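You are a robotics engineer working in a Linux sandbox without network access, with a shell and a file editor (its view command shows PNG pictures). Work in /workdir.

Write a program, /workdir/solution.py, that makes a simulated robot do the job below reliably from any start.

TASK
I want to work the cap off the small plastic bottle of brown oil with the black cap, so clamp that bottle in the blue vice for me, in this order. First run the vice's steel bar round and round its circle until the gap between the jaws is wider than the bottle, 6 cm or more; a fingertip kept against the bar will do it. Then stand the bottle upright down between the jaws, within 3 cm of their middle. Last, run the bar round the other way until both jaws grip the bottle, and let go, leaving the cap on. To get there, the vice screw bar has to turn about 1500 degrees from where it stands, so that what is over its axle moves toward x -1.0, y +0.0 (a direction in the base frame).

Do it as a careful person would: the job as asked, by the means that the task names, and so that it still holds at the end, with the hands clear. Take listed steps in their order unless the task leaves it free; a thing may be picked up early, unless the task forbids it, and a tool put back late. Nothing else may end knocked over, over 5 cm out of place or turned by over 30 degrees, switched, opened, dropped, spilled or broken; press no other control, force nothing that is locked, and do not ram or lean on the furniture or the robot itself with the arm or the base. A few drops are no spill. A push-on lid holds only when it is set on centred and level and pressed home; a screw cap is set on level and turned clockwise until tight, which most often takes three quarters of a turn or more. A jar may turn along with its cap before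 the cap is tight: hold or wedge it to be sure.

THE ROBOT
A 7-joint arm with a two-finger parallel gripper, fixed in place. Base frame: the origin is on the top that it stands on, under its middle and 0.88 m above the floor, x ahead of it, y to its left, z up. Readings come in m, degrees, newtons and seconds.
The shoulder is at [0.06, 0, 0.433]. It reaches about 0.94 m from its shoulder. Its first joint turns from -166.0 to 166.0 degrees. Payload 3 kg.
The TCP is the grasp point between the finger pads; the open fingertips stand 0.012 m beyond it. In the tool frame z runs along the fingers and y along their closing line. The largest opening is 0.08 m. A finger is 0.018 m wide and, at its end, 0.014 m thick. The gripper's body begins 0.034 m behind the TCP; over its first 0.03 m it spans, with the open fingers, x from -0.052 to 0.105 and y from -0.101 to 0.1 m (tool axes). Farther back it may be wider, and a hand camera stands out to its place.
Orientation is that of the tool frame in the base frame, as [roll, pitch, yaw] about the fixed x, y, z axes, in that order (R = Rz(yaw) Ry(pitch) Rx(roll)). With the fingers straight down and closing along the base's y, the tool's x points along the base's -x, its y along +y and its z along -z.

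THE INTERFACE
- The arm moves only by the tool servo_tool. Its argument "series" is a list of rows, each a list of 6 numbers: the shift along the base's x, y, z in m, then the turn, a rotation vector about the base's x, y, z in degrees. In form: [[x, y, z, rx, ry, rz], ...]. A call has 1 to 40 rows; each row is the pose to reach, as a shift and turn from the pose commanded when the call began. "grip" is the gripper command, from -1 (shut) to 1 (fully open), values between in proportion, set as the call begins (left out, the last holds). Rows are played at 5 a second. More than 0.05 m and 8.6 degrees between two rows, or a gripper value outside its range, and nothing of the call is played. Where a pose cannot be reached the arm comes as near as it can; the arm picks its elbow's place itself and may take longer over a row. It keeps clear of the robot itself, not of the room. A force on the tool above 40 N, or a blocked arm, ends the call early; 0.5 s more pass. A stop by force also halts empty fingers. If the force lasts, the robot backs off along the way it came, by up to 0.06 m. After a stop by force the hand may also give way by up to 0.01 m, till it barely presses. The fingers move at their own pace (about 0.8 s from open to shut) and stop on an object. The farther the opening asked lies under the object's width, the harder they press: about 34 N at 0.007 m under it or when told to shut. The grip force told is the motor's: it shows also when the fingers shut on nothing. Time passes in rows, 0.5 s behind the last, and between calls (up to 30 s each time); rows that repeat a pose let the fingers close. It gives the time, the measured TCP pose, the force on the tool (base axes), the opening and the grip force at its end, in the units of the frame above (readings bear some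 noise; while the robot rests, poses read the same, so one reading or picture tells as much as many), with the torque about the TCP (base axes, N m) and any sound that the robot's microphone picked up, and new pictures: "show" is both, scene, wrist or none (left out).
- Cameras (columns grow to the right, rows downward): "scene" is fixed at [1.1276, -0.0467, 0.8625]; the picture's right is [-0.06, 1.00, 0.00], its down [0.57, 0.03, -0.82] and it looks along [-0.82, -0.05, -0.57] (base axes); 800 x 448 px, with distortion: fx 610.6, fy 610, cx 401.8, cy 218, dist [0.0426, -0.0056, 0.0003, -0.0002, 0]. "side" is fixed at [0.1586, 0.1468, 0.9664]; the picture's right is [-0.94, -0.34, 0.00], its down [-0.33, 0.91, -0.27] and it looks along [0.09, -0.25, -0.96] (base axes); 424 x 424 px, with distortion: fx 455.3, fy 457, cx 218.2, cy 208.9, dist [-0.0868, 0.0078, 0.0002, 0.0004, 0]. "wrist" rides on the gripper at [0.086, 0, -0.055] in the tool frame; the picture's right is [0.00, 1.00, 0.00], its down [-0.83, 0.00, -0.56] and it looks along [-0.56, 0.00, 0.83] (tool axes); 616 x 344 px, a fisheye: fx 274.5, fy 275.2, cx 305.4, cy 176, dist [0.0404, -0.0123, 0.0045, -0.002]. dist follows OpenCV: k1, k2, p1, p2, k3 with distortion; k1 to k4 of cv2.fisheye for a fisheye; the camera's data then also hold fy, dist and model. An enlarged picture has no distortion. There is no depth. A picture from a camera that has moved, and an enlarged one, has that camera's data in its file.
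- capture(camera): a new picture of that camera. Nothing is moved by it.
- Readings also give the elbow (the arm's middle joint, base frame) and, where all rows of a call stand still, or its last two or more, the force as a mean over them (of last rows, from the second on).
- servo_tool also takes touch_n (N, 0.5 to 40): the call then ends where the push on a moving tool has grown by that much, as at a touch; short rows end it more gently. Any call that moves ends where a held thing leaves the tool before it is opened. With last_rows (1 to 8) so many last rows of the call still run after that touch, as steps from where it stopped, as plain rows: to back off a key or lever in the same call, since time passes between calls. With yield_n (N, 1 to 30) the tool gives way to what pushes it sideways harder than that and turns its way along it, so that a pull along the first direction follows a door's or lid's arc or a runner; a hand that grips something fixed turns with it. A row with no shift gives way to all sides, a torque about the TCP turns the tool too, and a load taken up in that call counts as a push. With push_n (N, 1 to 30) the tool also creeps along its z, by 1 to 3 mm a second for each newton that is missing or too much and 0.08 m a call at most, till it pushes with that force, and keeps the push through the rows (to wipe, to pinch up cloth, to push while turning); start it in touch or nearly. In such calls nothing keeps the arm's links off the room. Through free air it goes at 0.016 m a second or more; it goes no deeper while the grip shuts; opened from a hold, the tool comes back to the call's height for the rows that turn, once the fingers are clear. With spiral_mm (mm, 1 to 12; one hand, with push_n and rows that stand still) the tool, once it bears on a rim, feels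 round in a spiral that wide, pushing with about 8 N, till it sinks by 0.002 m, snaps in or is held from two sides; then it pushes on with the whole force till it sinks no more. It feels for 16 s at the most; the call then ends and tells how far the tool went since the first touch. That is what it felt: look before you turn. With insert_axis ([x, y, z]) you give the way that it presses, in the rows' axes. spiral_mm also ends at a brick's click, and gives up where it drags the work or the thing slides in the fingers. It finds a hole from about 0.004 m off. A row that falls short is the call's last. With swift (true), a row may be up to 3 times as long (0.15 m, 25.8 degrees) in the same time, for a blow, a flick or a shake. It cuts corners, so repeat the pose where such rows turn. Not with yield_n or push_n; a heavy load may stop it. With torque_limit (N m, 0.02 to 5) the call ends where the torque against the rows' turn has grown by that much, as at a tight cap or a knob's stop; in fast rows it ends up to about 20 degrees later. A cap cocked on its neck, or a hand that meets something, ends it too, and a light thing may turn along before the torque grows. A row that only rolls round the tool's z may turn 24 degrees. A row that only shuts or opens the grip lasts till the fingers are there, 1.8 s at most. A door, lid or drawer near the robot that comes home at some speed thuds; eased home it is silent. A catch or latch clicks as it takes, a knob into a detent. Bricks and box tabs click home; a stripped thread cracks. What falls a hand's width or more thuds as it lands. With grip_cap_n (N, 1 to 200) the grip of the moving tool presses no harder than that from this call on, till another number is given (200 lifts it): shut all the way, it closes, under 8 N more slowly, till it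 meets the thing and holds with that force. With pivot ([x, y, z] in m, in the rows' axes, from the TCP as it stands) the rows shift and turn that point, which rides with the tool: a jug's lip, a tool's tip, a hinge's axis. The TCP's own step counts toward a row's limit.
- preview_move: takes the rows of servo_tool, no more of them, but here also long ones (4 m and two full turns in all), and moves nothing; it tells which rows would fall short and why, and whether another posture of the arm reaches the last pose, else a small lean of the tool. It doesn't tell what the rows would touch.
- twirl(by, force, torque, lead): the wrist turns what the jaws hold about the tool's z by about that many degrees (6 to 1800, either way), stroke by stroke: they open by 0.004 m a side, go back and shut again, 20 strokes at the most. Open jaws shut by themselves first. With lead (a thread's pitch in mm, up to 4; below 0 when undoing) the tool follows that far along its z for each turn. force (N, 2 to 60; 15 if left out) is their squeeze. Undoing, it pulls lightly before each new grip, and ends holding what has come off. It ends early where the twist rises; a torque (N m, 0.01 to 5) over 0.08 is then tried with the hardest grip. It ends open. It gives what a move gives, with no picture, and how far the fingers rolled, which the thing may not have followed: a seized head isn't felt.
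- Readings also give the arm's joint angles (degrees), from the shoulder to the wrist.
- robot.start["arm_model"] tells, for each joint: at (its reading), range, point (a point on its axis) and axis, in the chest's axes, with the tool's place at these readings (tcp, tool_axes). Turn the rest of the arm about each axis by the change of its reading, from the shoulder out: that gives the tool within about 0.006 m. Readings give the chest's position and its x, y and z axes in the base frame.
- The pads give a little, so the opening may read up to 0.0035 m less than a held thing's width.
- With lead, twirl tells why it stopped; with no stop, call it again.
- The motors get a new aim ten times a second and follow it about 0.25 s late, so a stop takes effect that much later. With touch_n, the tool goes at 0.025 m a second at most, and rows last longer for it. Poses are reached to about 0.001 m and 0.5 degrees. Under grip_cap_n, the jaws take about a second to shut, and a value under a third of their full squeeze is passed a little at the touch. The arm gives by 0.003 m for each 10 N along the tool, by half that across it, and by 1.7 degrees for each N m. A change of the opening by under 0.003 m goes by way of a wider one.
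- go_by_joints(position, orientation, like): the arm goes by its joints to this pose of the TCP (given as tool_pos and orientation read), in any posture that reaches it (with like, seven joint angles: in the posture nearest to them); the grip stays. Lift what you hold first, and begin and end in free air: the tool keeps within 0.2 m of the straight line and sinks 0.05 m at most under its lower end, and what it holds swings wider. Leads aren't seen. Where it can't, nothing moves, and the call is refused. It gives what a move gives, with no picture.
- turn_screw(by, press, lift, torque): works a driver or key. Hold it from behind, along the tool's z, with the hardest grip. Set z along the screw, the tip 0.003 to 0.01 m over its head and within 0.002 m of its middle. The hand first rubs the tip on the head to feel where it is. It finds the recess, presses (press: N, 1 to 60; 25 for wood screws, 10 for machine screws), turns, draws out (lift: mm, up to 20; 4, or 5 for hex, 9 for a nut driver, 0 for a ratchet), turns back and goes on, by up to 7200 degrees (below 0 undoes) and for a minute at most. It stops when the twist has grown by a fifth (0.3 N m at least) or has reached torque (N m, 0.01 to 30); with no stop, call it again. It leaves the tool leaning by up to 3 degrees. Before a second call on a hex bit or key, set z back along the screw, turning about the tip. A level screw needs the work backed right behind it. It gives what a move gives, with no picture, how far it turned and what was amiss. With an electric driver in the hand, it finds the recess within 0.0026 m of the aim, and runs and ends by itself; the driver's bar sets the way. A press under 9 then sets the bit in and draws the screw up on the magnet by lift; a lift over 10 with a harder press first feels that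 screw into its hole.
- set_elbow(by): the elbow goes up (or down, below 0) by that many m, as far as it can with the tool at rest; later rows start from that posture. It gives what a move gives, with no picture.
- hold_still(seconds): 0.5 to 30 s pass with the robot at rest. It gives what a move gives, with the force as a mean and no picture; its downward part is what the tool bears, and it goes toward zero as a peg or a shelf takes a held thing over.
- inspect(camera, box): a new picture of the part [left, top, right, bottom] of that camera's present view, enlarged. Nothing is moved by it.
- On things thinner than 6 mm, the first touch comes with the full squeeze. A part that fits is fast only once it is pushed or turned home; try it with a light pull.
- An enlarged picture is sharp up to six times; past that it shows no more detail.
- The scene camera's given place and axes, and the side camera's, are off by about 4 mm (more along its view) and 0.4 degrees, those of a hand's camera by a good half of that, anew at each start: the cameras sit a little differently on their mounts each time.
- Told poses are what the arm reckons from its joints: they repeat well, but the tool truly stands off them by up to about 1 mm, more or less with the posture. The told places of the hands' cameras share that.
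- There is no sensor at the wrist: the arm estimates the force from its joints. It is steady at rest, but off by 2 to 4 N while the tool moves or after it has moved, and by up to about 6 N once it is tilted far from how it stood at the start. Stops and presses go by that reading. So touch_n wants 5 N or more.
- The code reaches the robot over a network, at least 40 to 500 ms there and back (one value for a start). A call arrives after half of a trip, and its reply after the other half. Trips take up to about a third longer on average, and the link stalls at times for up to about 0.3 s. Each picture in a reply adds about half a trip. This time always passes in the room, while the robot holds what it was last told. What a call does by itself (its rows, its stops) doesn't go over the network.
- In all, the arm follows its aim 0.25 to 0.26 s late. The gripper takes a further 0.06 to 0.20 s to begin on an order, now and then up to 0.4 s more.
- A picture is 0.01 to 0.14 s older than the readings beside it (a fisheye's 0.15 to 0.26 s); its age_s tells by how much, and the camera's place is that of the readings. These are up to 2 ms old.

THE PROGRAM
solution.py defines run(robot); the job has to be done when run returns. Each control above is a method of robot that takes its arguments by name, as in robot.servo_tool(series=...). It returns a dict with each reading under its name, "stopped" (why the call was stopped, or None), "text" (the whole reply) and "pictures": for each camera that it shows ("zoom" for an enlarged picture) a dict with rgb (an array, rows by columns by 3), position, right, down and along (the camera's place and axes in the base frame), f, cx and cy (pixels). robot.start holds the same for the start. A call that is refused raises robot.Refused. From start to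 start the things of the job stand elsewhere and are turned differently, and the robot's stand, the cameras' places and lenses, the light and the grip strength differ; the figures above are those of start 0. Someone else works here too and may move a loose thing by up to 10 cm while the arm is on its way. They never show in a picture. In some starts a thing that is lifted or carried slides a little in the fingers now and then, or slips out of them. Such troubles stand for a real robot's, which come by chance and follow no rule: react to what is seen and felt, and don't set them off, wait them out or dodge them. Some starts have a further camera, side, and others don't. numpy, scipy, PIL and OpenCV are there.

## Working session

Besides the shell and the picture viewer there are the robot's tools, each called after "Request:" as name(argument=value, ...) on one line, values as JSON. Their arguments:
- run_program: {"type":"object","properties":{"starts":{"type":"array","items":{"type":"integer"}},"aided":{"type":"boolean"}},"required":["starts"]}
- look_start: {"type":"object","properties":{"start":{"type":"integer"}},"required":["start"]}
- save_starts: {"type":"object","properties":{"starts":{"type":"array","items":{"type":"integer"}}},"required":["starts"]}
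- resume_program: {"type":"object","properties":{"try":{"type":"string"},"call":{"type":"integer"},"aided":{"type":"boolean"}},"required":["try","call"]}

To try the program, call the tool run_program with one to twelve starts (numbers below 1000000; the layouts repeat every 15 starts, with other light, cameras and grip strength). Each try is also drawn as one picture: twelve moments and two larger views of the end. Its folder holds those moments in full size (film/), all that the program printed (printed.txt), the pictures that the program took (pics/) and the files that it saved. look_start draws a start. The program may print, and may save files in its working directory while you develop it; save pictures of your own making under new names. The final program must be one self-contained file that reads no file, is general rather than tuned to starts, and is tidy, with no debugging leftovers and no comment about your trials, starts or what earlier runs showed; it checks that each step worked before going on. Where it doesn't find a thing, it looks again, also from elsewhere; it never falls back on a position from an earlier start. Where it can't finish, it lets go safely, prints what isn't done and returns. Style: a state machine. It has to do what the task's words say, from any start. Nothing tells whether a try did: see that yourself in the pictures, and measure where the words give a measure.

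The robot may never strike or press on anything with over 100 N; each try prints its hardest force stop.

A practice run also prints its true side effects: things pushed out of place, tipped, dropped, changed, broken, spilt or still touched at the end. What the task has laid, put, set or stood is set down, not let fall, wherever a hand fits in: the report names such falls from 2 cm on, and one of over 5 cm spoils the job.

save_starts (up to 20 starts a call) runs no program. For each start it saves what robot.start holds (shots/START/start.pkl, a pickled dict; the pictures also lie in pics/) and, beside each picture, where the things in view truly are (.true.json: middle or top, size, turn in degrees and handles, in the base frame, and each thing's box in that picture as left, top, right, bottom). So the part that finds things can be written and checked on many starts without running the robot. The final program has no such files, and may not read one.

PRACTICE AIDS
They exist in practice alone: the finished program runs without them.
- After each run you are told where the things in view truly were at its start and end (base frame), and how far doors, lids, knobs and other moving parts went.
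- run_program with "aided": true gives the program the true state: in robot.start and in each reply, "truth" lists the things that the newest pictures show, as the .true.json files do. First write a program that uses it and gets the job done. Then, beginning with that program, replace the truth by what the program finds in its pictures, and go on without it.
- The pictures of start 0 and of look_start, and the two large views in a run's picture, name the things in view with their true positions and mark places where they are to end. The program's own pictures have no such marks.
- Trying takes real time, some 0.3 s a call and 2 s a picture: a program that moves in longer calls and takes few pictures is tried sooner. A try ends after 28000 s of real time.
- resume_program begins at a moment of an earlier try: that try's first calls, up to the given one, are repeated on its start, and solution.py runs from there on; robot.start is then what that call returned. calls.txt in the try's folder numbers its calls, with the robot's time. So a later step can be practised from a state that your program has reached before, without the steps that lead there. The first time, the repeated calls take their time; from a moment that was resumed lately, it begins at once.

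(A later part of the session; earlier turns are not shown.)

Request:
run_program(starts=[48210,730516,9137,265803,551239,87425,903471,12682,418808,677004,35020,194561])

```text
start 48210: the program ran to its end; ended at 167 s after 82 calls; force stops 0; side effects: none; picture: runs/015_start48210/film.png
truly, at the start (base frame, m): vice screw bar middle [0.35, -0.23, 0.046], turned to 2700.0 degrees (shut 0.0, open 200.0); linseed oil bottle middle [0.317, 0.087, 0.079], turned -82.0 degrees; vice jaw middle [0.35, -0.155, 0.07], slid to 0.045 (shut 0.0, open 0.08)
truly, at the end (base frame, m): vice screw bar middle [0.35, -0.236, 0.046], turned to 3080.1 degrees (shut 0.0, open 200.0); linseed oil bottle middle [0.35, -0.138, 0.141], turned -75.0 degrees; vice jaw middle [0.35, -0.162, 0.07], slid to 0.0513 (shut 0.0, open 0.08); lid middle [0.35, -0.138, 0.216], turned -75.0 degrees
truly, parts that move: vice screw bar turns from 0 (shut) to 200 (open) degrees: 2700 at the start, 2700 to 4268.3 on the way, 3080.1 at the end; vice jaw slides from 0 (shut) to 80 (open) mm: 45 at the start, 45 to 71.1 on the way, 51.3 at the end; wax drawer slides from 0 (shut) to 330 (open) mm: 0 at the start, 0 to 0 on the way, 0 at the end; bench scale tare button slides from 0 (shut) to 2 (open) mm: -0 at the start, -0 to -0 on the way, -0 at the end; dial turns from 0 (shut) to 355 (open) degrees: 0 at the start, 0 to 0 on the way, 0 at the end; ink pad lid turns from 0 (shut) to 180 (open) degrees: 180 at the start, 180 to 180 on the way, 180 at the end
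The jaws stand 7.5 cm apart.
Done: the bottle stands clamped, cap on, with the jaws 5.5 cm apart.

start 730516: the program ran to its end; ended at 174 s after 91 calls; force stops 0; side effects: none; picture: runs/015_start730516/film.png
truly, at the start (base frame, m): vice screw bar middle [0.35, -0.23, 0.046], turned to 2700.0 degrees (shut 0.0, open 200.0); linseed oil bottle middle [0.336, 0.038, 0.079], turned -4.0 degrees; vice jaw middle [0.35, -0.155, 0.07], slid to 0.045 (shut 0.0, open 0.08)
truly, at the end (base frame, m): vice screw bar middle [0.35, -0.236, 0.046], turned to 3079.5 degrees (shut 0.0, open 200.0); linseed oil bottle middle [0.349, -0.138, 0.141], turned -15.0 degrees; vice jaw middle [0.35, -0.162, 0.07], slid to 0.0513 (shut 0.0, open 0.08); lid middle [0.349, -0.138, 0.216], turned -15.0 degrees
truly, parts that move: vice screw bar turns from 0 (shut) to 200 (open) degrees: 2700 at the start, 2700 to 4243.8 on the way, 3079.5 at the end; vice jaw slides from 0 (shut) to 80 (open) mm: 45 at the start, 45 to 70.7 on the way, 51.3 at the end; wax drawer slides from 0 (shut) to 330 (open) mm: 0 at the start, 0 to 0 on the way, 0 at the end; bench scale tare button slides from 0 (shut) to 2 (open) mm: -0 at the start, -0 to -0 on the way, -0 at the end; dial turns from 0 (shut) to 355 (open) degrees: 0 at the start, 0 to 0 on the way, 0 at the end; ink pad lid turns from 0 (shut) to 180 (open) degrees: 180 at the start, 180 to 180 on the way, 180 at the end
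The jaws stand 7.5 cm apart.
Done: the bottle stands clamped, cap on, with the jaws 5.5 cm apart.

start 9137: the program ran to its end; ended at 164 s after 87 calls; force stops 0; side effects: none; picture: runs/015_start9137/film.png
truly, at the start (base frame, m): vice screw bar middle [0.45, -0.23, 0.046], turned to 2700.0 degrees (shut 0.0, open 200.0); linseed oil bottle middle [0.407, 0.093, 0.079], turned -7.0 degrees; vice jaw middle [0.45, -0.155, 0.07], slid to 0.045 (shut 0.0, open 0.08); lid middle [0.407, 0.093, 0.154], turned -7.0 degrees; rubber stamp middle [0.4, 0.28, 0.039], turned 0.0 degrees; dial middle [0.4, 0.38, 0.048], turned to 0.0 degrees (shut 0.0, open 355.0); ink pad middle [0.515, 0.274, 0.007], turned 0.0 degrees; soak timer middle [0.4, 0.38, 0.017], turned 0.0 degrees; pasteboard care card middle [0.45, 0.155, 0.0], turned 4.0 degrees; bench scale tare button middle [0.305, 0.184, 0.019], slid to -0.0 (shut 0.0, open 0.002); ink pad lid middle [0.515, 0.347, 0.003], turned to 180.0 degrees (shut 0.0, open 180.0); offcut tin middle [0.52, 0.43, 0.035], turned 0.0 degrees; ash offcut middle [0.519, 0.43, 0.01], turned 3.0 degrees; bench scale middle [0.25, 0.27, 0.009], turned 0.0 degrees; felt buffing wheel middle [0.501, 0.6, 0.135], turned to 0.0 degrees (shut 0.0, open 360.0); ash offcut middle [0.524, 0.451, 0.01], turned 2.0 degrees
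truly, at the end (base frame, m): vice screw bar middle [0.45, -0.237, 0.046], turned to 3080.3 degrees (shut 0.0, open 200.0); linseed oil bottle middle [0.447, -0.138, 0.141], turned -15.0 degrees; vice jaw middle [0.45, -0.162, 0.07], slid to 0.0513 (shut 0.0, open 0.08); lid middle [0.447, -0.138, 0.216], turned -15.0 degrees
truly, parts that move: vice screw bar turns from 0 (shut) to 200 (open) degrees: 2700 at the start, 2700 to 4294.3 on the way, 3080.3 at the end; vice jaw slides from 0 (shut) to 80 (open) mm: 45 at the start, 45 to 71.6 on the way, 51.3 at the end; dial turns from 0 (shut) to 355 (open) degrees: 0 at the start, 0 to 0 on the way, 0 at the end; bench scale tare button slides from 0 (shut) to 2 (open) mm: -0 at the start, -0 to -0 on the way, -0 at the end; ink pad lid turns from 0 (shut) to 180 (open) degrees: 180 at the start, 180 to 180 on the way, 180 at the end; felt buffing wheel turns from 0 (shut) to 360 (open) degrees: 0 at the start, 0 to 0 on the way, 0 at the end; wax drawer slides from 0 (shut) to 330 (open) mm: 0 at the start, 0 to 0 on the way, 0 at the end
The jaws stand 7.6 cm apart.
Done: the bottle stands clamped, cap on, with the jaws 5.5 cm apart.

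start 265803: the program ran to its end; ended at 201 s after 100 calls; force stops 0; side effects: none; picture: runs/015_start265803/film.png
truly, at the start (base frame, m): vice screw bar middle [0.4, -0.23, 0.046], turned to 2700.0 degrees (shut 0.0, open 200.0); linseed oil bottle middle [0.38, 0.038, 0.079], turned 178.0 degrees; vice jaw middle [0.4, -0.155, 0.07], slid to 0.045 (shut 0.0, open 0.08); lid middle [0.38, 0.038, 0.154], turned 178.0 degrees; rubber stamp middle [0.35, 0.28, 0.039], turned 0.0 degrees; pasteboard care card middle [0.4, 0.155, 0.0], turned 4.0 degrees; bench scale tare button middle [0.255, 0.184, 0.019], slid to -0.0 (shut 0.0, open 0.002); ink pad middle [0.465, 0.274, 0.007], turned 0.0 degrees; dial middle [0.35, 0.38, 0.048], turned to 0.0 degrees (shut 0.0, open 355.0); bench scale middle [0.2, 0.27, 0.009], turned 0.0 degrees; soak timer middle [0.35, 0.38, 0.017], turned 0.0 degrees; ink pad lid middle [0.465, 0.347, 0.003], turned to 180.0 degrees (shut 0.0, open 180.0)
truly, at the end (base frame, m): vice screw bar middle [0.4, -0.236, 0.046], turned to 3079.6 degrees (shut 0.0, open 200.0); linseed oil bottle middle [0.4, -0.138, 0.141], turned 165.0 degrees; vice jaw middle [0.4, -0.162, 0.07], slid to 0.0513 (shut 0.0, open 0.08); lid middle [0.4, -0.138, 0.216], turned 165.0 degrees
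truly, parts that move: vice screw bar turns from 0 (shut) to 200 (open) degrees: 2700 at the start, 2700 to 4304.6 on the way, 3079.6 at the end; vice jaw slides from 0 (shut) to 80 (open) mm: 45 at the start, 45 to 71.7 on the way, 51.3 at the end; bench scale tare button slides from 0 (shut) to 2 (open) mm: -0 at the start, -0 to -0 on the way, -0 at the end; dial turns from 0 (shut) to 355 (open) degrees: 0 at the start, 0 to 0 on the way, 0 at the end; ink pad lid turns from 0 (shut) to 180 (open) degrees: 180 at the start, 180 to 180 on the way, 180 at the end; wax drawer slides from 0 (shut) to 330 (open) mm: 0 at the start, 0 to 0 on the way, 0 at the end
The jaws stand 7.5 cm apart.
Done: the bottle stands clamped, cap on, with the jaws 5.4 cm apart.

start 551239: the program ran to its end; ended at 176 s after 79 calls; force stops 0; side effects: none; picture: runs/015_start551239/film.png
truly, at the start (base frame, m): vice screw bar middle [0.4, -0.23, 0.046], turned to 2700.0 degrees (shut 0.0, open 200.0); linseed oil bottle middle [0.358, 0.067, 0.079], turned 81.0 degrees; vice jaw middle [0.4, -0.155, 0.07], slid to 0.045 (shut 0.0, open 0.08); lid middle [0.358, 0.067, 0.154], turned 81.0 degrees; ink pad middle [0.465, 0.274, 0.007], turned 0.0 degrees; rubber stamp middle [0.35, 0.28, 0.039], turned 0.0 degrees; pasteboard care card middle [0.4, 0.155, 0.0], turned 4.0 degrees
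truly, at the end (base frame, m): vice screw bar middle [0.4, -0.237, 0.046], turned to 3080.4 degrees (shut 0.0, open 200.0); linseed oil bottle middle [0.4, -0.138, 0.141], turned 75.0 degrees; vice jaw middle [0.4, -0.162, 0.07], slid to 0.0513 (shut 0.0, open 0.08); lid middle [0.4, -0.138, 0.216], turned 75.0 degrees
truly, parts that move: vice screw bar turns from 0 (shut) to 200 (open) degrees: 2700 at the start, 2700 to 4266.1 on the way, 3080.4 at the end; vice jaw slides from 0 (shut) to 80 (open) mm: 45 at the start, 45 to 71.1 on the way, 51.3 at the end; wax drawer slides from 0 (shut) to 330 (open) mm: 0 at the start, 0 to 0 on the way, 0 at the end; bench scale tare button slides from 0 (shut) to 2 (open) mm: -0 at the start, -0 to -0 on the way, -0 at the end; dial turns from 0 (shut) to 355 (open) degrees: 0 at the start, 0 to 0 on the way, 0 at the end; ink pad lid turns from 0 (shut) to 180 (open) degrees: 180 at the start, 180 to 180 on the way, 180 at the end
The jaws stand 7.6 cm apart.
Done: the bottle stands clamped, cap on, with the jaws 5.5 cm apart.

start 87425: the program ran to its end; ended at 148 s after 76 calls; force stops 0; side effects: none; picture: runs/015_start87425/film.png
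truly, at the start (base frame, m): vice screw bar middle [0.4, -0.23, 0.046], turned to 2700.0 degrees (shut 0.0, open 200.0); linseed oil bottle middle [0.379, 0.054, 0.079], turned 10.0 degrees; vice jaw middle [0.4, -0.155, 0.07], slid to 0.045 (shut 0.0, open 0.08); lid middle [0.379, 0.054, 0.154], turned 10.0 degrees
truly, at the end (base frame, m): vice screw bar middle [0.4, -0.237, 0.046], turned to 3081.1 degrees (shut 0.0, open 200.0); linseed oil bottle middle [0.402, -0.138, 0.141], turned 15.0 degrees; vice jaw middle [0.4, -0.162, 0.07], slid to 0.0514 (shut 0.0, open 0.08); lid middle [0.402, -0.138, 0.216], turned 15.0 degrees
truly, parts that move: vice screw bar turns from 0 (shut) to 200 (open) degrees: 2700 at the start, 2700 to 4263.4 on the way, 3081.1 at the end; vice jaw slides from 0 (shut) to 80 (open) mm: 45 at the start, 45 to 71.1 on the way, 51.4 at the end; wax drawer slides from 0 (shut) to 330 (open) mm: 0 at the start, 0 to 0 on the way, 0 at the end; bench scale tare button slides from 0 (shut) to 2 (open) mm: -0 at the start, -0 to -0 on the way, -0 at the end; dial turns from 0 (shut) to 355 (open) degrees: 0 at the start, 0 to 0 on the way, 0 at the end; ink pad lid turns from 0 (shut) to 180 (open) degrees: 180 at the start, 180 to 180 on the way, 180 at the end
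The jaws stand 7.5 cm apart.
Done: the bottle stands clamped, cap on, with the jaws 5.5 cm apart.

start 903471: the program ran to its end; ended at 157 s after 74 calls; force stops 0; side effects: none; picture: runs/015_start903471/film.png
truly, at the start (base frame, m): vice screw bar middle [0.45, -0.23, 0.046], turned to 2700.0 degrees (shut 0.0, open 200.0); linseed oil bottle middle [0.422, 0.045, 0.079], turned -168.0 degrees; vice jaw middle [0.45, -0.155, 0.07], slid to 0.045 (shut 0.0, open 0.08); lid middle [0.422, 0.045, 0.154], turned -168.0 degrees; pasteboard care card middle [0.45, 0.155, 0.0], turned 4.0 degrees; rubber stamp middle [0.4, 0.28, 0.039], turned 0.0 degrees; bench scale tare button middle [0.305, 0.184, 0.019], slid to -0.0 (shut 0.0, open 0.002); ink pad middle [0.515, 0.274, 0.007], turned 0.0 degrees
truly, at the end (base frame, m): vice screw bar middle [0.45, -0.237, 0.046], turned to 3080.6 degrees (shut 0.0, open 200.0); linseed oil bottle middle [0.449, -0.138, 0.141], turned -165.0 degrees; vice jaw middle [0.45, -0.162, 0.07], slid to 0.0513 (shut 0.0, open 0.08); lid middle [0.449, -0.138, 0.216], turned -165.0 degrees
truly, parts that move: vice screw bar turns from 0 (shut) to 200 (open) degrees: 2700 at the start, 2700 to 4267.6 on the way, 3080.6 at the end; vice jaw slides from 0 (shut) to 80 (open) mm: 45 at the start, 45 to 71.1 on the way, 51.3 at the end; bench scale tare button slides from 0 (shut) to 2 (open) mm: -0 at the start, -0 to -0 on the way, -0 at the end; wax drawer slides from 0 (shut) to 330 (open) mm: 0 at the start, 0 to 0 on the way, 0 at the end; dial turns from 0 (shut) to 355 (open) degrees: 0 at the start, 0 to 0 on the way, 0 at the end; ink pad lid turns from 0 (shut) to 180 (open) degrees: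 180 at the start, 180 to 180 on the way, 180 at the end
The jaws stand 7.5 cm apart.
Done: the bottle stands clamped, cap on, with the jaws 5.5 cm apart.

start 12682: the program ran to its end; ended at 177 s after 85 calls; force stops 0; side effects: none; picture: runs/015_start12682/film.png
truly, at the start (base frame, m): vice screw bar middle [0.35, -0.23, 0.046], turned to 2700.0 degrees (shut 0.0, open 200.0); linseed oil bottle middle [0.329, 0.073, 0.079], turned 174.0 degrees; vice jaw middle [0.35, -0.155, 0.07], slid to 0.045 (shut 0.0, open 0.08); lid middle [0.329, 0.073, 0.154], turned 174.0 degrees
truly, at the end (base frame, m): vice screw bar middle [0.35, -0.237, 0.046], turned to 3080.3 degrees (shut 0.0, open 200.0); linseed oil bottle middle [0.348, -0.138, 0.141], turned 165.0 degrees; vice jaw middle [0.35, -0.162, 0.07], slid to 0.0513 (shut 0.0, open 0.08); lid middle [0.348, -0.138, 0.216], turned 165.0 degrees
truly, parts that move: vice screw bar turns from 0 (shut) to 200 (open) degrees: 2700 at the start, 2700 to 4237.7 on the way, 3080.3 at the end; vice jaw slides from 0 (shut) to 80 (open) mm: 45 at the start, 45 to 70.6 on the way, 51.3 at the end; wax drawer slides from 0 (shut) to 330 (open) mm: 0 at the start, 0 to 0 on the way, 0 at the end; bench scale tare button slides from 0 (shut) to 2 (open) mm: -0 at the start, -0 to -0 on the way, -0 at the end; dial turns from 0 (shut) to 355 (open) degrees: 0 at the start, 0 to 0 on the way, 0 at the end; ink pad lid turns from 0 (shut) to 180 (open) degrees: 180 at the start, 180 to 180 on the way, 180 at the end
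The jaws stand 7.5 cm apart.
Done: the bottle stands clamped, cap on, with the jaws 5.5 cm apart.

start 418808: the program ran to its end; ended at 192 s after 92 calls; force stops 0; side effects: none; picture: runs/015_start418808/film.png
truly, at the start (base frame, m): vice screw bar middle [0.35, -0.23, 0.046], turned to 2700.0 degrees (shut 0.0, open 200.0); linseed oil bottle middle [0.322, 0.056, 0.079], turned 5.0 degrees; vice jaw middle [0.35, -0.155, 0.07], slid to 0.045 (shut 0.0, open 0.08); lid middle [0.322, 0.056, 0.154], turned 5.0 degrees
truly, at the end (base frame, m): vice screw bar middle [0.35, -0.236, 0.046], turned to 3079.8 degrees (shut 0.0, open 200.0); linseed oil bottle middle [0.349, -0.138, 0.141], turned 15.0 degrees; vice jaw middle [0.35, -0.162, 0.07], slid to 0.0513 (shut 0.0, open 0.08); lid middle [0.349, -0.138, 0.216], turned 15.0 degrees
truly, parts that move: vice screw bar turns from 0 (shut) to 200 (open) degrees: 2700 at the start, 2700 to 4299 on the way, 3079.8 at the end; vice jaw slides from 0 (shut) to 80 (open) mm: 45 at the start, 45 to 71.6 on the way, 51.3 at the end; wax drawer slides from 0 (shut) to 330 (open) mm: 0 at the start, 0 to 0 on the way, 0 at the end; bench scale tare button slides from 0 (shut) to 2 (open) mm: -0 at the start, -0 to -0 on the way, -0 at the end; dial turns from 0 (shut) to 355 (open) degrees: 0 at the start, 0 to 0 on the way, 0 at the end; ink pad lid turns from 0 (shut) to 180 (open) degrees: 180 at the start, 180 to 180 on the way, 180 at the end
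The jaws stand 7.6 cm apart.
Done: the bottle stands clamped, cap on, with the jaws 5.5 cm apart.

start 677004: the program ran to its end; ended at 170 s after 85 calls; force stops 0; side effects: none; picture: runs/015_start677004/film.png
truly, at the start (base frame, m): vice screw bar middle [0.4, -0.23, 0.046], turned to 2700.0 degrees (shut 0.0, open 200.0); linseed oil bottle middle [0.357, 0.081, 0.079], turned -173.0 degrees; vice jaw middle [0.4, -0.155, 0.07], slid to 0.045 (shut 0.0, open 0.08); lid middle [0.357, 0.081, 0.154], turned -173.0 degrees
truly, at the end (base frame, m): vice screw bar middle [0.4, -0.237, 0.046], turned to 3080.6 degrees (shut 0.0, open 200.0); linseed oil bottle middle [0.399, -0.138, 0.141], turned -165.0 degrees; vice jaw middle [0.4, -0.162, 0.07], slid to 0.0513 (shut 0.0, open 0.08); lid middle [0.399, -0.138, 0.216], turned -165.0 degrees
truly, parts that move: vice screw bar turns from 0 (shut) to 200 (open) degrees: 2700 at the start, 2700 to 4289.7 on the way, 3080.6 at the end; vice jaw slides from 0 (shut) to 80 (open) mm: 45 at the start, 45 to 71.5 on the way, 51.3 at the end; wax drawer slides from 0 (shut) to 330 (open) mm: 0 at the start, 0 to 0 on the way, 0 at the end; bench scale tare button slides from 0 (shut) to 2 (open) mm: -0 at the start, -0 to -0 on the way, -0 at the end; dial turns from 0 (shut) to 355 (open) degrees: 0 at the start, 0 to 0 on the way, 0 at the end; ink pad lid turns from 0 (shut) to 180 (open) degrees: 180 at the start, 180 to 180 on the way, 180 at the end
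The jaws stand 7.6 cm apart.
Done: the bottle stands clamped, cap on, with the jaws 5.5 cm apart.

start 35020: the program ran to its end; ended at 165 s after 90 calls; force stops 0; side effects: none; picture: runs/015_start35020/film.png
truly, at the start (base frame, m): vice screw bar middle [0.4, -0.23, 0.046], turned to 2700.0 degrees (shut 0.0, open 200.0); linseed oil bottle middle [0.368, 0.079, 0.079], turned -95.0 degrees; vice jaw middle [0.4, -0.155, 0.07], slid to 0.045 (shut 0.0, open 0.08); lid middle [0.368, 0.079, 0.154], turned -95.0 degrees; rubber stamp middle [0.35, 0.28, 0.039], turned 0.0 degrees; dial middle [0.35, 0.38, 0.048], turned to 0.0 degrees (shut 0.0, open 355.0); ink pad middle [0.465, 0.274, 0.007], turned 0.0 degrees; pasteboard care card middle [0.4, 0.155, 0.0], turned 4.0 degrees; ink pad lid middle [0.465, 0.347, 0.003], turned to 180.0 degrees (shut 0.0, open 180.0); soak timer middle [0.35, 0.38, 0.017], turned 0.0 degrees; bench scale tare button middle [0.255, 0.184, 0.019], slid to -0.0 (shut 0.0, open 0.002); offcut tin middle [0.47, 0.43, 0.035], turned 0.0 degrees; ash offcut middle [0.464, 0.409, 0.01], turned -10.0 degrees
truly, at the end (base frame, m): vice screw bar middle [0.4, -0.237, 0.046], turned to 3080.3 degrees (shut 0.0, open 200.0); linseed oil bottle middle [0.399, -0.138, 0.141], turned -105.0 degrees; vice jaw middle [0.4, -0.162, 0.07], slid to 0.0513 (shut 0.0, open 0.08); lid middle [0.399, -0.138, 0.216], turned -105.0 degrees
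truly, parts that move: vice screw bar turns from 0 (shut) to 200 (open) degrees: 2700 at the start, 2700 to 4283.2 on the way, 3080.3 at the end; vice jaw slides from 0 (shut) to 80 (open) mm: 45 at the start, 45 to 71.4 on the way, 51.3 at the end; dial turns from 0 (shut) to 355 (open) degrees: 0 at the start, 0 to 0 on the way, 0 at the end; ink pad lid turns from 0 (shut) to 180 (open) degrees: 180 at the start, 180 to 180 on the way, 180 at the end; bench scale tare button slides from 0 (shut) to 2 (open) mm: -0 at the start, -0 to -0 on the way, -0 at the end; wax drawer slides from 0 (shut) to 330 (open) mm: 0 at the start, 0 to 0 on the way, 0 at the end
The jaws stand 7.6 cm apart.
Done: the bottle stands clamped, cap on, with the jaws 5.5 cm apart.

start 194561: the program ran to its end; ended at 169 s after 78 calls; force stops 0; side effects: none; picture: runs/015_start194561/film.png
truly, at the start (base frame, m): vice screw bar middle [0.45, -0.23, 0.046], turned to 2700.0 degrees (shut 0.0, open 200.0); linseed oil bottle middle [0.407, 0.075, 0.079], turned -102.0 degrees; vice jaw middle [0.45, -0.155, 0.07], slid to 0.045 (shut 0.0, open 0.08); lid middle [0.407, 0.075, 0.154], turned -102.0 degrees; rubber stamp middle [0.4, 0.28, 0.039], turned 0.0 degrees; bench scale tare button middle [0.305, 0.184, 0.019], slid to -0.0 (shut 0.0, open 0.002); pasteboard care card middle [0.45, 0.155, 0.0], turned 4.0 degrees; dial middle [0.4, 0.38, 0.048], turned to 0.0 degrees (shut 0.0, open 355.0); bench scale middle [0.25, 0.27, 0.009], turned 0.0 degrees; ink pad middle [0.515, 0.274, 0.007], turned 0.0 degrees; soak timer middle [0.4, 0.38, 0.017], turned 0.0 degrees; ink pad lid middle [0.515, 0.347, 0.003], turned to 180.0 degrees (shut 0.0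, open 180.0)
truly, at the end (base frame, m): vice screw bar middle [0.45, -0.237, 0.046], turned to 3080.7 degrees (shut 0.0, open 200.0); linseed oil bottle middle [0.448, -0.138, 0.141], turned -105.0 degrees; vice jaw middle [0.45, -0.162, 0.07], slid to 0.0513 (shut 0.0, open 0.08); lid middle [0.448, -0.138, 0.216], turned -105.0 degrees
truly, parts that move: vice screw bar turns from 0 (shut) to 200 (open) degrees: 2700 at the start, 2700 to 4289.5 on the way, 3080.7 at the end; vice jaw slides from 0 (shut) to 80 (open) mm: 45 at the start, 45 to 71.5 on the way, 51.3 at the end; bench scale tare button slides from 0 (shut) to 2 (open) mm: -0 at the start, -0 to -0 on the way, -0 at the end; dial turns from 0 (shut) to 355 (open) degrees: 0 at the start, 0 to 0 on the way, 0 at the end; ink pad lid turns from 0 (shut) to 180 (open) degrees: 180 at the start, 180 to 180 on the way, 180 at the end; wax drawer slides from 0 (shut) to 330 (open) mm: 0 at the start, 0 to 0 on the way, 0 at the end
The jaws stand 7.6 cm apart.
Done: the bottle stands clamped, cap on, with the jaws 5.5 cm apart.
```

```bash
cd /workdir && md5sum solution.py && wc -l solution.py && ls runs | tail -15 && ls runs/015_start265803 runs/015_start265803/film && python3 -c "
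for n in (314157,600013,820004,70017,455533,998879,123450,246811,369127,581738,790544,151511): print(n, n%15)"
```

```text
feb6a3ba984865206ad18f578240d3ff  solution.py
755 solution.py
014_start14
014_start8
014_start9
015_start12682
015_start194561
015_start265803
015_start35020
015_start418808
015_start48210
015_start551239
015_start677004
015_start730516
015_start87425
015_start903471
015_start9137
runs/015_start265803:
calls.txt
film
film.png
pics
printed.txt
solution.py

runs/015_start265803/film:
00_0s.png
01_17s.png
02_28s.png
03_45s.png
04_62s.png
05_67s.png
06_87s.png
07_99s.png
08_126s.png
09_152s.png
10_171s.png
11_201s.png
314157 12
600013 13
820004 14
70017 12
455533 13
998879 14
123450 0
246811 1
369127 7
581738 8
790544 14
151511 11
```

```bash
cd /workdir && sed -n 1,400p solution.py
```

```text
"""Clamp the oil bottle in the bench vice.

A state machine: find the vice, wind it open with the shut fingertips against its bar, stand the
bottle on the slide between the jaws, and wind the bar back until the jaws are felt to grip.
Lengths are in m, angles in degrees and forces in N; places are in the base frame.
"""
from collections import Counter
from contextlib import suppress
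from dataclasses import dataclass, replace

import cv2
import numpy as np
from scipy import ndimage, optimize
from scipy.spatial.transform import Rotation

UP = np.array([0.0, 0.0, 1.0])

# The shape of the vice.
JAW_TOP = 0.125
JAW_LENGTH = 0.142
PLATE = 0.007               # thickness of a jaw's steel plate
SLIDE_TOP = 0.062
AXLE_HEIGHT = 0.046
BAR_AHEAD = 0.073           # from the moving jaw's face out to the bar
BAR_RADIUS = 0.004
LEAD = 0.006 / 360          # travel of the jaw for each degree of the bar

# The shape of the bottle.
BOTTLE_HEIGHT = 0.162
BOTTLE_WIDTH = 0.056
CAP_RADIUS = 0.0153
CAP_HEIGHT = 0.021
SHOULDER_DEPTH = 0.054      # from the cap's top down to where the body is at its full width
OIL_RADIUS = 0.027


# ---------------------------------------------------------------- geometry

def turn(axis, degrees):
    return Rotation.from_rotvec(np.radians(degrees) * np.asarray(axis, float)).as_matrix()


def heading(degrees):
    """Level unit vectors at these angles from the base's x."""
    angle = np.radians(degrees)
    return np.stack([np.cos(angle), np.sin(angle), np.zeros_like(angle)], -1)


def at_height(point, z):
    return np.array([point[0], point[1], z])


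def level_distance(one, other):
    return np.linalg.norm((one - other)[:2])


def within_reach(points):
    return (points[..., 0] > 0.2) & (np.linalg.norm(points[..., :2], axis=-1) < 0.75)


def level_grid(middle, half, step):
    """A square of points round middle; the first index runs along x, the second along y."""
    ticks = step * np.arange(-round(half / step), round(half / step) + 1)
    x, y = np.meshgrid(ticks, ticks, indexing="ij")
    return np.asarray(middle, float) + np.stack([x, y, np.zeros_like(x)], -1)


def peaks(score, grid, least, apart):
    """The grid's best places, the best first."""
    score, found = score.copy(), []
    while len(found) < 3 and score.max() > least:
        found.append(grid[np.unravel_index(score.argmax(), score.shape)])
        score[np.linalg.norm(grid - found[-1], axis=-1) < apart] = least
    return found


@dataclass
class Vice:
    origin: np.ndarray      # on the bench, under the middle of the fixed jaw's face
    yaw: float              # of the axle, towards the bar
    gap: float

    @property
    def out(self):
        return heading(self.yaw)

    @property
    def side(self):
        """To the right for someone who faces the bar."""
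        return heading(self.yaw + 90)

    @property
    def middle(self):
        return self.origin + self.out * self.gap / 2

    @property
    def hub(self):
        return self.origin + self.out * (self.gap + BAR_AHEAD) + UP * AXLE_HEIGHT

    def spoke(self, degrees):
        """A direction in the bar's plane; growing angles open the jaws."""
        return self.side * np.cos(np.radians(degrees)) + UP * np.sin(np.radians(degrees))


# ---------------------------------------------------------------- seeing

def ramp(value, low, high):
    return np.clip((value - low) / (high - low), 0, 1)


class View:
    """A picture with its camera, and maps of the colours that matter here."""

    def __init__(self, picture):
        self.picture = picture
        self.position = np.asarray(picture["position"], float)
        self.axes = np.array([picture[name] for name in ("right", "down", "along")], float)
        rgb = cv2.GaussianBlur(np.asarray(picture["rgb"], np.float32), (0, 0), 0.7) + 6
        lit = rgb[rgb.min(-1) > 30]
        rgb /= np.median(lit, axis=0)
        r, g, b = np.moveaxis(np.log(rgb), -1, 0)
        self.light = rgb[..., 0]
        self.blue_excess = rgb[..., 2] - rgb[..., 0]
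        self.blue = np.minimum(ramp(b - r, 0.3, 0.55), ramp(b - g, 0.15, 0.3))
        self.oil = np.minimum(ramp(r - g, 0.1, 0.25), ramp(r + b - 2 * g, 0.08, 0.22))
        self.black = ramp(rgb.max(-1) / np.percentile(rgb[..., 1], 90), 0.6, 0.42) * (1 - self.oil) * (1 - self.blue)

    def project(self, points):
        """Pixels of points; those that the lens cannot see land outside the picture."""
        camera = self.picture
        x, y, z = np.moveaxis((np.asarray(points) - self.position) @ self.axes.T, -1, 0)
        radius = np.hypot(x, y) + 1e-9
        off_axis = np.arctan2(radius, z)
        k = camera.get("dist", np.zeros(5))
        if camera.get("model") == "fisheye":
            scale = off_axis * np.polyval([k[3], k[2], k[1], k[0], 1], off_axis ** 2) / radius
            seen = off_axis < 1.06
        else:
            slope = np.tan(np.minimum(off_axis, 1.0))
            scale = slope * np.polyval([k[4], k[1], k[0], 1], slope ** 2) / radius
            seen = off_axis < 1.0
        pixels = np.stack([camera["cx"] + camera["f"] * scale * x,
                           camera["cy"] + camera.get("fy", camera["f"]) * scale * y], -1)
        return np.where(seen[..., None], pixels, -10.0)

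    def sample(self, image, points):
        """The image's values at points, 0 outside the picture."""
        column, row = np.moveaxis(self.project(points), -1, 0)
        return ndimage.map_coordinates(image, [row, column], order=1)

    def edges(self, image, points, directions, reach):
        """Move each point along its direction to where the image rises most steeply."""
        steps = np.linspace(-reach, reach, 61)
        directions = np.broadcast_to(directions, points.shape)
        profiles = self.sample(image, points[:, None] + steps[:, None] * directions[:, None])
        slopes = ndimage.gaussian_filter1d(profiles, 0.0004 / (steps[1] - steps[0]), axis=1, order=1)
        return points + steps[slopes.argmax(1), None] * directions


def guess_vices(views):
    """Places within reach that show much of the vice's blue."""
    grid = level_grid([0.3, 0, JAW_TOP / 2], 0.65, 0.005)
    blue = np.max([ndimage.gaussian_filter(view.sample(view.blue, grid), 10) for view in views], axis=0)
    return peaks(blue * within_reach(grid), grid, 0.12, 0.2)


def jaw_pattern(yaw, step):
    """The moving jaw from above, a blue T with no blue round it; it sums to 1 on a perfect match."""
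    grid = level_grid([0, 0, 0], 0.1, step)
    across, out = np.abs(grid @ heading(yaw + 90)), grid @ heading(yaw)

    def shape(margin):
        wings = (across < JAW_LENGTH / 2 + margin) & (out < 0.024 + margin)
        stem = (across < 0.036 + margin) & (out < 0.034 + margin)
        return (wings | stem) & (out > PLATE - margin)

    inside, border = shape(0), shape(0.008) & ~shape(0.001)
    return (inside / inside.sum() - border / border.sum()).astype(np.float32)


def measure_vice(view):
    """The vice under a camera that looks down on it, or None."""
    step = 0.002
    grid = level_grid(at_height(view.position, JAW_TOP), 0.25, step)
    blue = view.sample(view.blue, grid)
    yaws = np.arange(-180.0, 180.0, 4.0)
    match = np.array([cv2.filter2D(blue, -1, jaw_pattern(yaw, step)) for yaw in yaws])
    if match.max() < 0.55:
        return None
    best = np.unravel_index(match.argmax(), match.shape)
    yaw, face = yaws[best[0]], grid[best[1:]]
    along_jaw = np.linspace(-0.06, 0.06, 31)[:, None]

    # The line where the moving jaw's blue meets its plate gives the turn, its two ends the middle.
    out, side = heading(yaw), heading(yaw + 90)
    seam = view.edges(view.blue_excess, face + PLATE * out + along_jaw * side, out, 0.006) - face
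    slope, offset = np.polyfit(seam @ side, seam @ out, 1)
    face = face + (offset - PLATE) * out
    yaw -= np.degrees(np.arctan(slope))
    out, side = heading(yaw), heading(yaw + 90)
    wing = face + np.linspace(0.01, 0.02, 7)[:, None] * out
    right, left = (np.median((view.edges(view.blue_excess, wing + way * JAW_LENGTH / 2, -way, 0.008) - face) @ way)
                   for way in (side, -side))
    face = face + (right - left) / 2 * side

    # The fixed jaw is a strip of steel with a strip of blue behind it.
    gaps = np.arange(0, 0.1, 0.001)
    lines = face - gaps[:, None, None] * out + 1.1 * along_jaw * side
    strips = [view.sample(view.blue, lines - back * out).mean(1) for back in (0.004, 0.01, 0.016, 0.021)]
    fit = np.min(strips[1:], axis=0) - strips[0]
    if fit.max() < 0.55 or abs(right + left - JAW_LENGTH) > 0.008:
        return None
    seam = face - (gaps[fit.argmax()] + PLATE) * out + along_jaw * side
    gap = np.median((face - view.edges(view.blue_excess, seam, -out, 0.005)) @ out) - PLATE

    # The jaw's known length takes out the camera's error of scale.
    scale = JAW_LENGTH / (right + left)
    origin = view.position + scale * (face - gap * out - view.position)
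    return Vice(at_height(origin, 0), float(yaw), float(scale * (gap + 2 * PLATE) - 2 * PLATE))


def measure_bar(view, vice):
    """The angle (0 to 180) of the bar's upper arm, a streak against the floor; None if unclear."""
    radii = np.linspace(0.05, 0.078, 20)[:, None, None]
    offsets = np.linspace(-2 * BAR_RADIUS, 2 * BAR_RADIUS, 17)[:, None]
    angles = np.arange(0.0, 180.0, 2.0)
    streaks = []
    for angle in angles:
        across = np.cross(vice.spoke(angle), vice.hub - view.position)
        across /= np.linalg.norm(across)
        strip = view.sample(view.light, vice.hub + radii * vice.spoke(angle) + offsets * across)
        rises = np.diff(np.log(strip + 0.1), axis=1)
        streaks.append(min(np.abs(np.median(part, axis=0)).sum()
                           for half in np.split(rises, 2) for part in np.split(half, 2, axis=1)))
    return float(angles[np.argmax(streaks)]) if max(streaks) > 3 * np.median(streaks) else None


def disc_mean(image, radius):
    ticks = np.arange(-int(radius), int(radius) + 1)
    disc = (np.hypot(*np.meshgrid(ticks, ticks)) <= radius).astype(np.float32)
    return cv2.filter2D(image, -1, disc / disc.sum())


def guess_caps(views):
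    """Places on the bench or the vice where the views agree on a black disc with oil below it."""
    step = 0.003
    tops = np.array([level_grid([0.45, 0, floor + BOTTLE_HEIGHT], 0.45, step) for floor in np.linspace(0, JAW_TOP, 9)])
    scores = []
    for top in tops:
        spots, oils = [], []
        for view in views:
            black = view.sample(view.black, top - UP * CAP_HEIGHT / 3)
            spot = disc_mean(black, 0.9 * CAP_RADIUS / step)
            spot *= np.clip(spot - 0.8 * disc_mean(black, 2.2 * CAP_RADIUS / step), 0, 1)
            spots.append(ndimage.gaussian_filter(spot, 1.5))
            oils.append(disc_mean(view.sample(view.oil, top - UP * BOTTLE_HEIGHT / 2), BOTTLE_WIDTH / 2 / step))
        scores.append((np.mean(spots, axis=0) + np.min(spots, axis=0)) * ramp(np.mean(oils, axis=0), 0, 0.25))
    return peaks(np.array(scores) * within_reach(tops), tops, 0.08, 0.04)


def measure_cap(view, guess):
    """The middle of the upright cap's top, from its outline near guess, or None."""
    top = np.asarray(guess, float)
    ways = heading(np.arange(0.0, 360.0, 6.0))
    side_shows = ways @ (view.position - top) > CAP_RADIUS
    light = np.log(np.minimum(view.light, 0.75))

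    def outline(place):
        return place + CAP_RADIUS * ways - np.outer(side_shows, UP) * CAP_HEIGHT

    def contrast(place):
        return view.sample(light, outline(place) + 0.002 * ways) - view.sample(light, outline(place) - 0.002 * ways)

    places = level_grid(top, 0.014, 0.001).reshape(-1, 1, 3)
    top = places[np.minimum(contrast(places), 0.5).mean(1).argmax(), 0]
    for reach in (0.003, 0.0015):
        seen = view.project(view.edges(light, outline(top), ways, reach))
        normals = view.project(outline(top) + 0.001 * ways) - view.project(outline(top))
        normals /= np.sum(normals ** 2, axis=1, keepdims=True) + 1e-9
        fit = optimize.least_squares(lambda place: np.sum((view.project(outline(place)) - seen) * normals, axis=1),
                                     top, loss="cauchy", f_scale=0.25, x_scale=0.001)
        top = fit.x
    is_round = np.mean((np.abs(fit.fun) < 0.6) & (contrast(top) > 0.12))
    is_black = view.sample(view.black, top + 0.75 * CAP_RADIUS * ways).mean()
    return top if is_round > 0.6 and is_black > 0.6 else None


def measure_tilt(view, cap):
    """How far the held bottle's foot has swung towards the base's x, from the oil in its shoulder."""
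    grid = level_grid(cap - SHOULDER_DEPTH * UP, 0.05, 0.0005)
    strip = np.abs(grid[0, :, 1] - cap[1]) < OIL_RADIUS / 4
    oil = ndimage.gaussian_filter1d(view.sample(view.oil, grid[:, strip]).mean(1), 2)
    if oil.max() < 0.5:
        return 0.0
    edge = grid[np.argmax(oil > oil.max() / 2), 0, 0]
    return float(np.degrees(np.arctan2(edge + OIL_RADIUS - cap[0], SHOULDER_DEPTH)))


# ---------------------------------------------------------------- moving

# The hand leans so that its camera looks straight down; this also keeps the wrist off the base.
LEANING = turn([0, 1, 0], 34) @ np.diag([-1.0, 1.0, -1.0])
CAMERA_OFFSET = LEANING @ [0.086, 0, -0.055]
BENCH_POSTURE = [-15, 0, 0, 130, 0, 80, -10]
BAR_POSTURE = [-60, 30, 0, 115, 25, 80, 20]
TRAVEL_HEIGHT = 0.31
LOOKOUT_HEIGHT = 0.37
REST_HEIGHT = 0.42
LOOKOUTS = np.array([[0.4, 0.15, 0], [0.45, -0.25, 0], [0.3, 0, 0], [0.5, 0.3, 0]])
OPEN, SHUT = 1, -1
FULL_OPENING = 0.08

CRANK_RADIUS = 0.057
CRANK_DIP = 7               # keeps the wrist high enough for the shoulder at the circle's bottom
FINGER_LAG = 16             # the fingertips' middle trails the bar by this angle
WANTED_GAP = 0.075
LEAST_GAP = 0.070
GRIP_PUSH = 15              # a push on the bar that only gripping jaws withstand
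GRASP_DEPTH = 0.011         # of the TCP under the cap's top
HANG = BOTTLE_HEIGHT - GRASP_DEPTH
CARRY_HEIGHT = JAW_TOP + 0.025 + HANG


class Trouble(Exception):
    """The job cannot go on."""


def facing(vice, dip):
    """The hand pointing along the axle at the bar with its camera on top, dipped by an angle."""
    return turn(vice.side, -dip) @ np.column_stack([UP, vice.side, -vice.out])


class Arm:
    """The robot, moved by absolute poses."""

    def __init__(self, robot):
        self.robot = robot
        self.reading = robot.start

    @property
    def position(self):
        return np.array(self.reading["tool_pos"], float)

    @property
    def rotation(self):
        return Rotation.from_euler("xyz", self.reading["orientation"], degrees=True).as_matrix()

    @property
    def force(self):
        return np.array(self.reading.get("mean force", self.reading["force"]), float)

    @property
    def opening(self):
        return self.reading["gripper_width"]

    @property
    def holding(self):
        return self.reading["grasp_force"] > 3 and 0.01 < self.opening < 0.07

    def look(self, camera="wrist"):
        return View(self.robot.capture(camera=camera)["pictures"][camera])

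    def play(self, rows, **options):
        self.reading = self.robot.servo_tool(series=np.asarray(rows, float).tolist(), **options)

    def nudge(self, shift):
        """Shift the commanded pose a little and settle there; against a thing this builds up a push."""
        self.play([[*shift, 0, 0, 0]] * 3)

    def wait(self, seconds):
        self.reading = self.robot.hold_still(seconds=seconds)

    def grip(self, command):
        self.play(np.zeros((1, 6)), grip=command)

    def follow(self, points, rotation, **options):
        """Pass through the points, turning evenly to rotation. Tells whether the last was reached."""
        twist = Rotation.from_matrix(rotation @ self.rotation.T).as_rotvec(degrees=True)
        rows = np.hstack([np.asarray(points) - self.position, np.linspace(0, twist, len(points) + 1)[1:]])
        self.play(np.vstack([rows, rows[-1]]), **options)
        return not self.reading["stopped"] and np.linalg.norm(self.position - points[-1]) < 0.005

    def move(self, target, rotation=None, step=0.035, **options):
        """Go straight to a pose. Tells whether it was reached."""
        rotation = self.rotation if rotation is None else rotation
        angle = np.degrees(Rotation.from_matrix(rotation @ self.rotation.T).magnitude())
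        count = int(np.clip(np.ceil(max(np.linalg.norm(target - self.position) / step, angle / 7)), 1, 39))
        return self.follow(np.linspace(self.position, target, count + 1)[1:], rotation, **options)

    def travel(self, target, rotation=None, **options):
        """A move through free air, which has to arrive."""
        if not (self.move(target, rotation, **options) or self.move(target, rotation, touch_n=10)):
            raise Trouble("the arm could not get where it had to")

    def swing(self, target, rotation, posture):
        """A move high over the bench that also brings the joints to a good posture."""
        angles = Rotation.from_matrix(rotation).as_euler("xyz", degrees=True)
        with suppress(self.robot.Refused):
            self.reading = self.robot.go_by_joints(position=target.tolist(), orientation=angles.tolist(), like=posture)
        self.travel(target, rotation)
```

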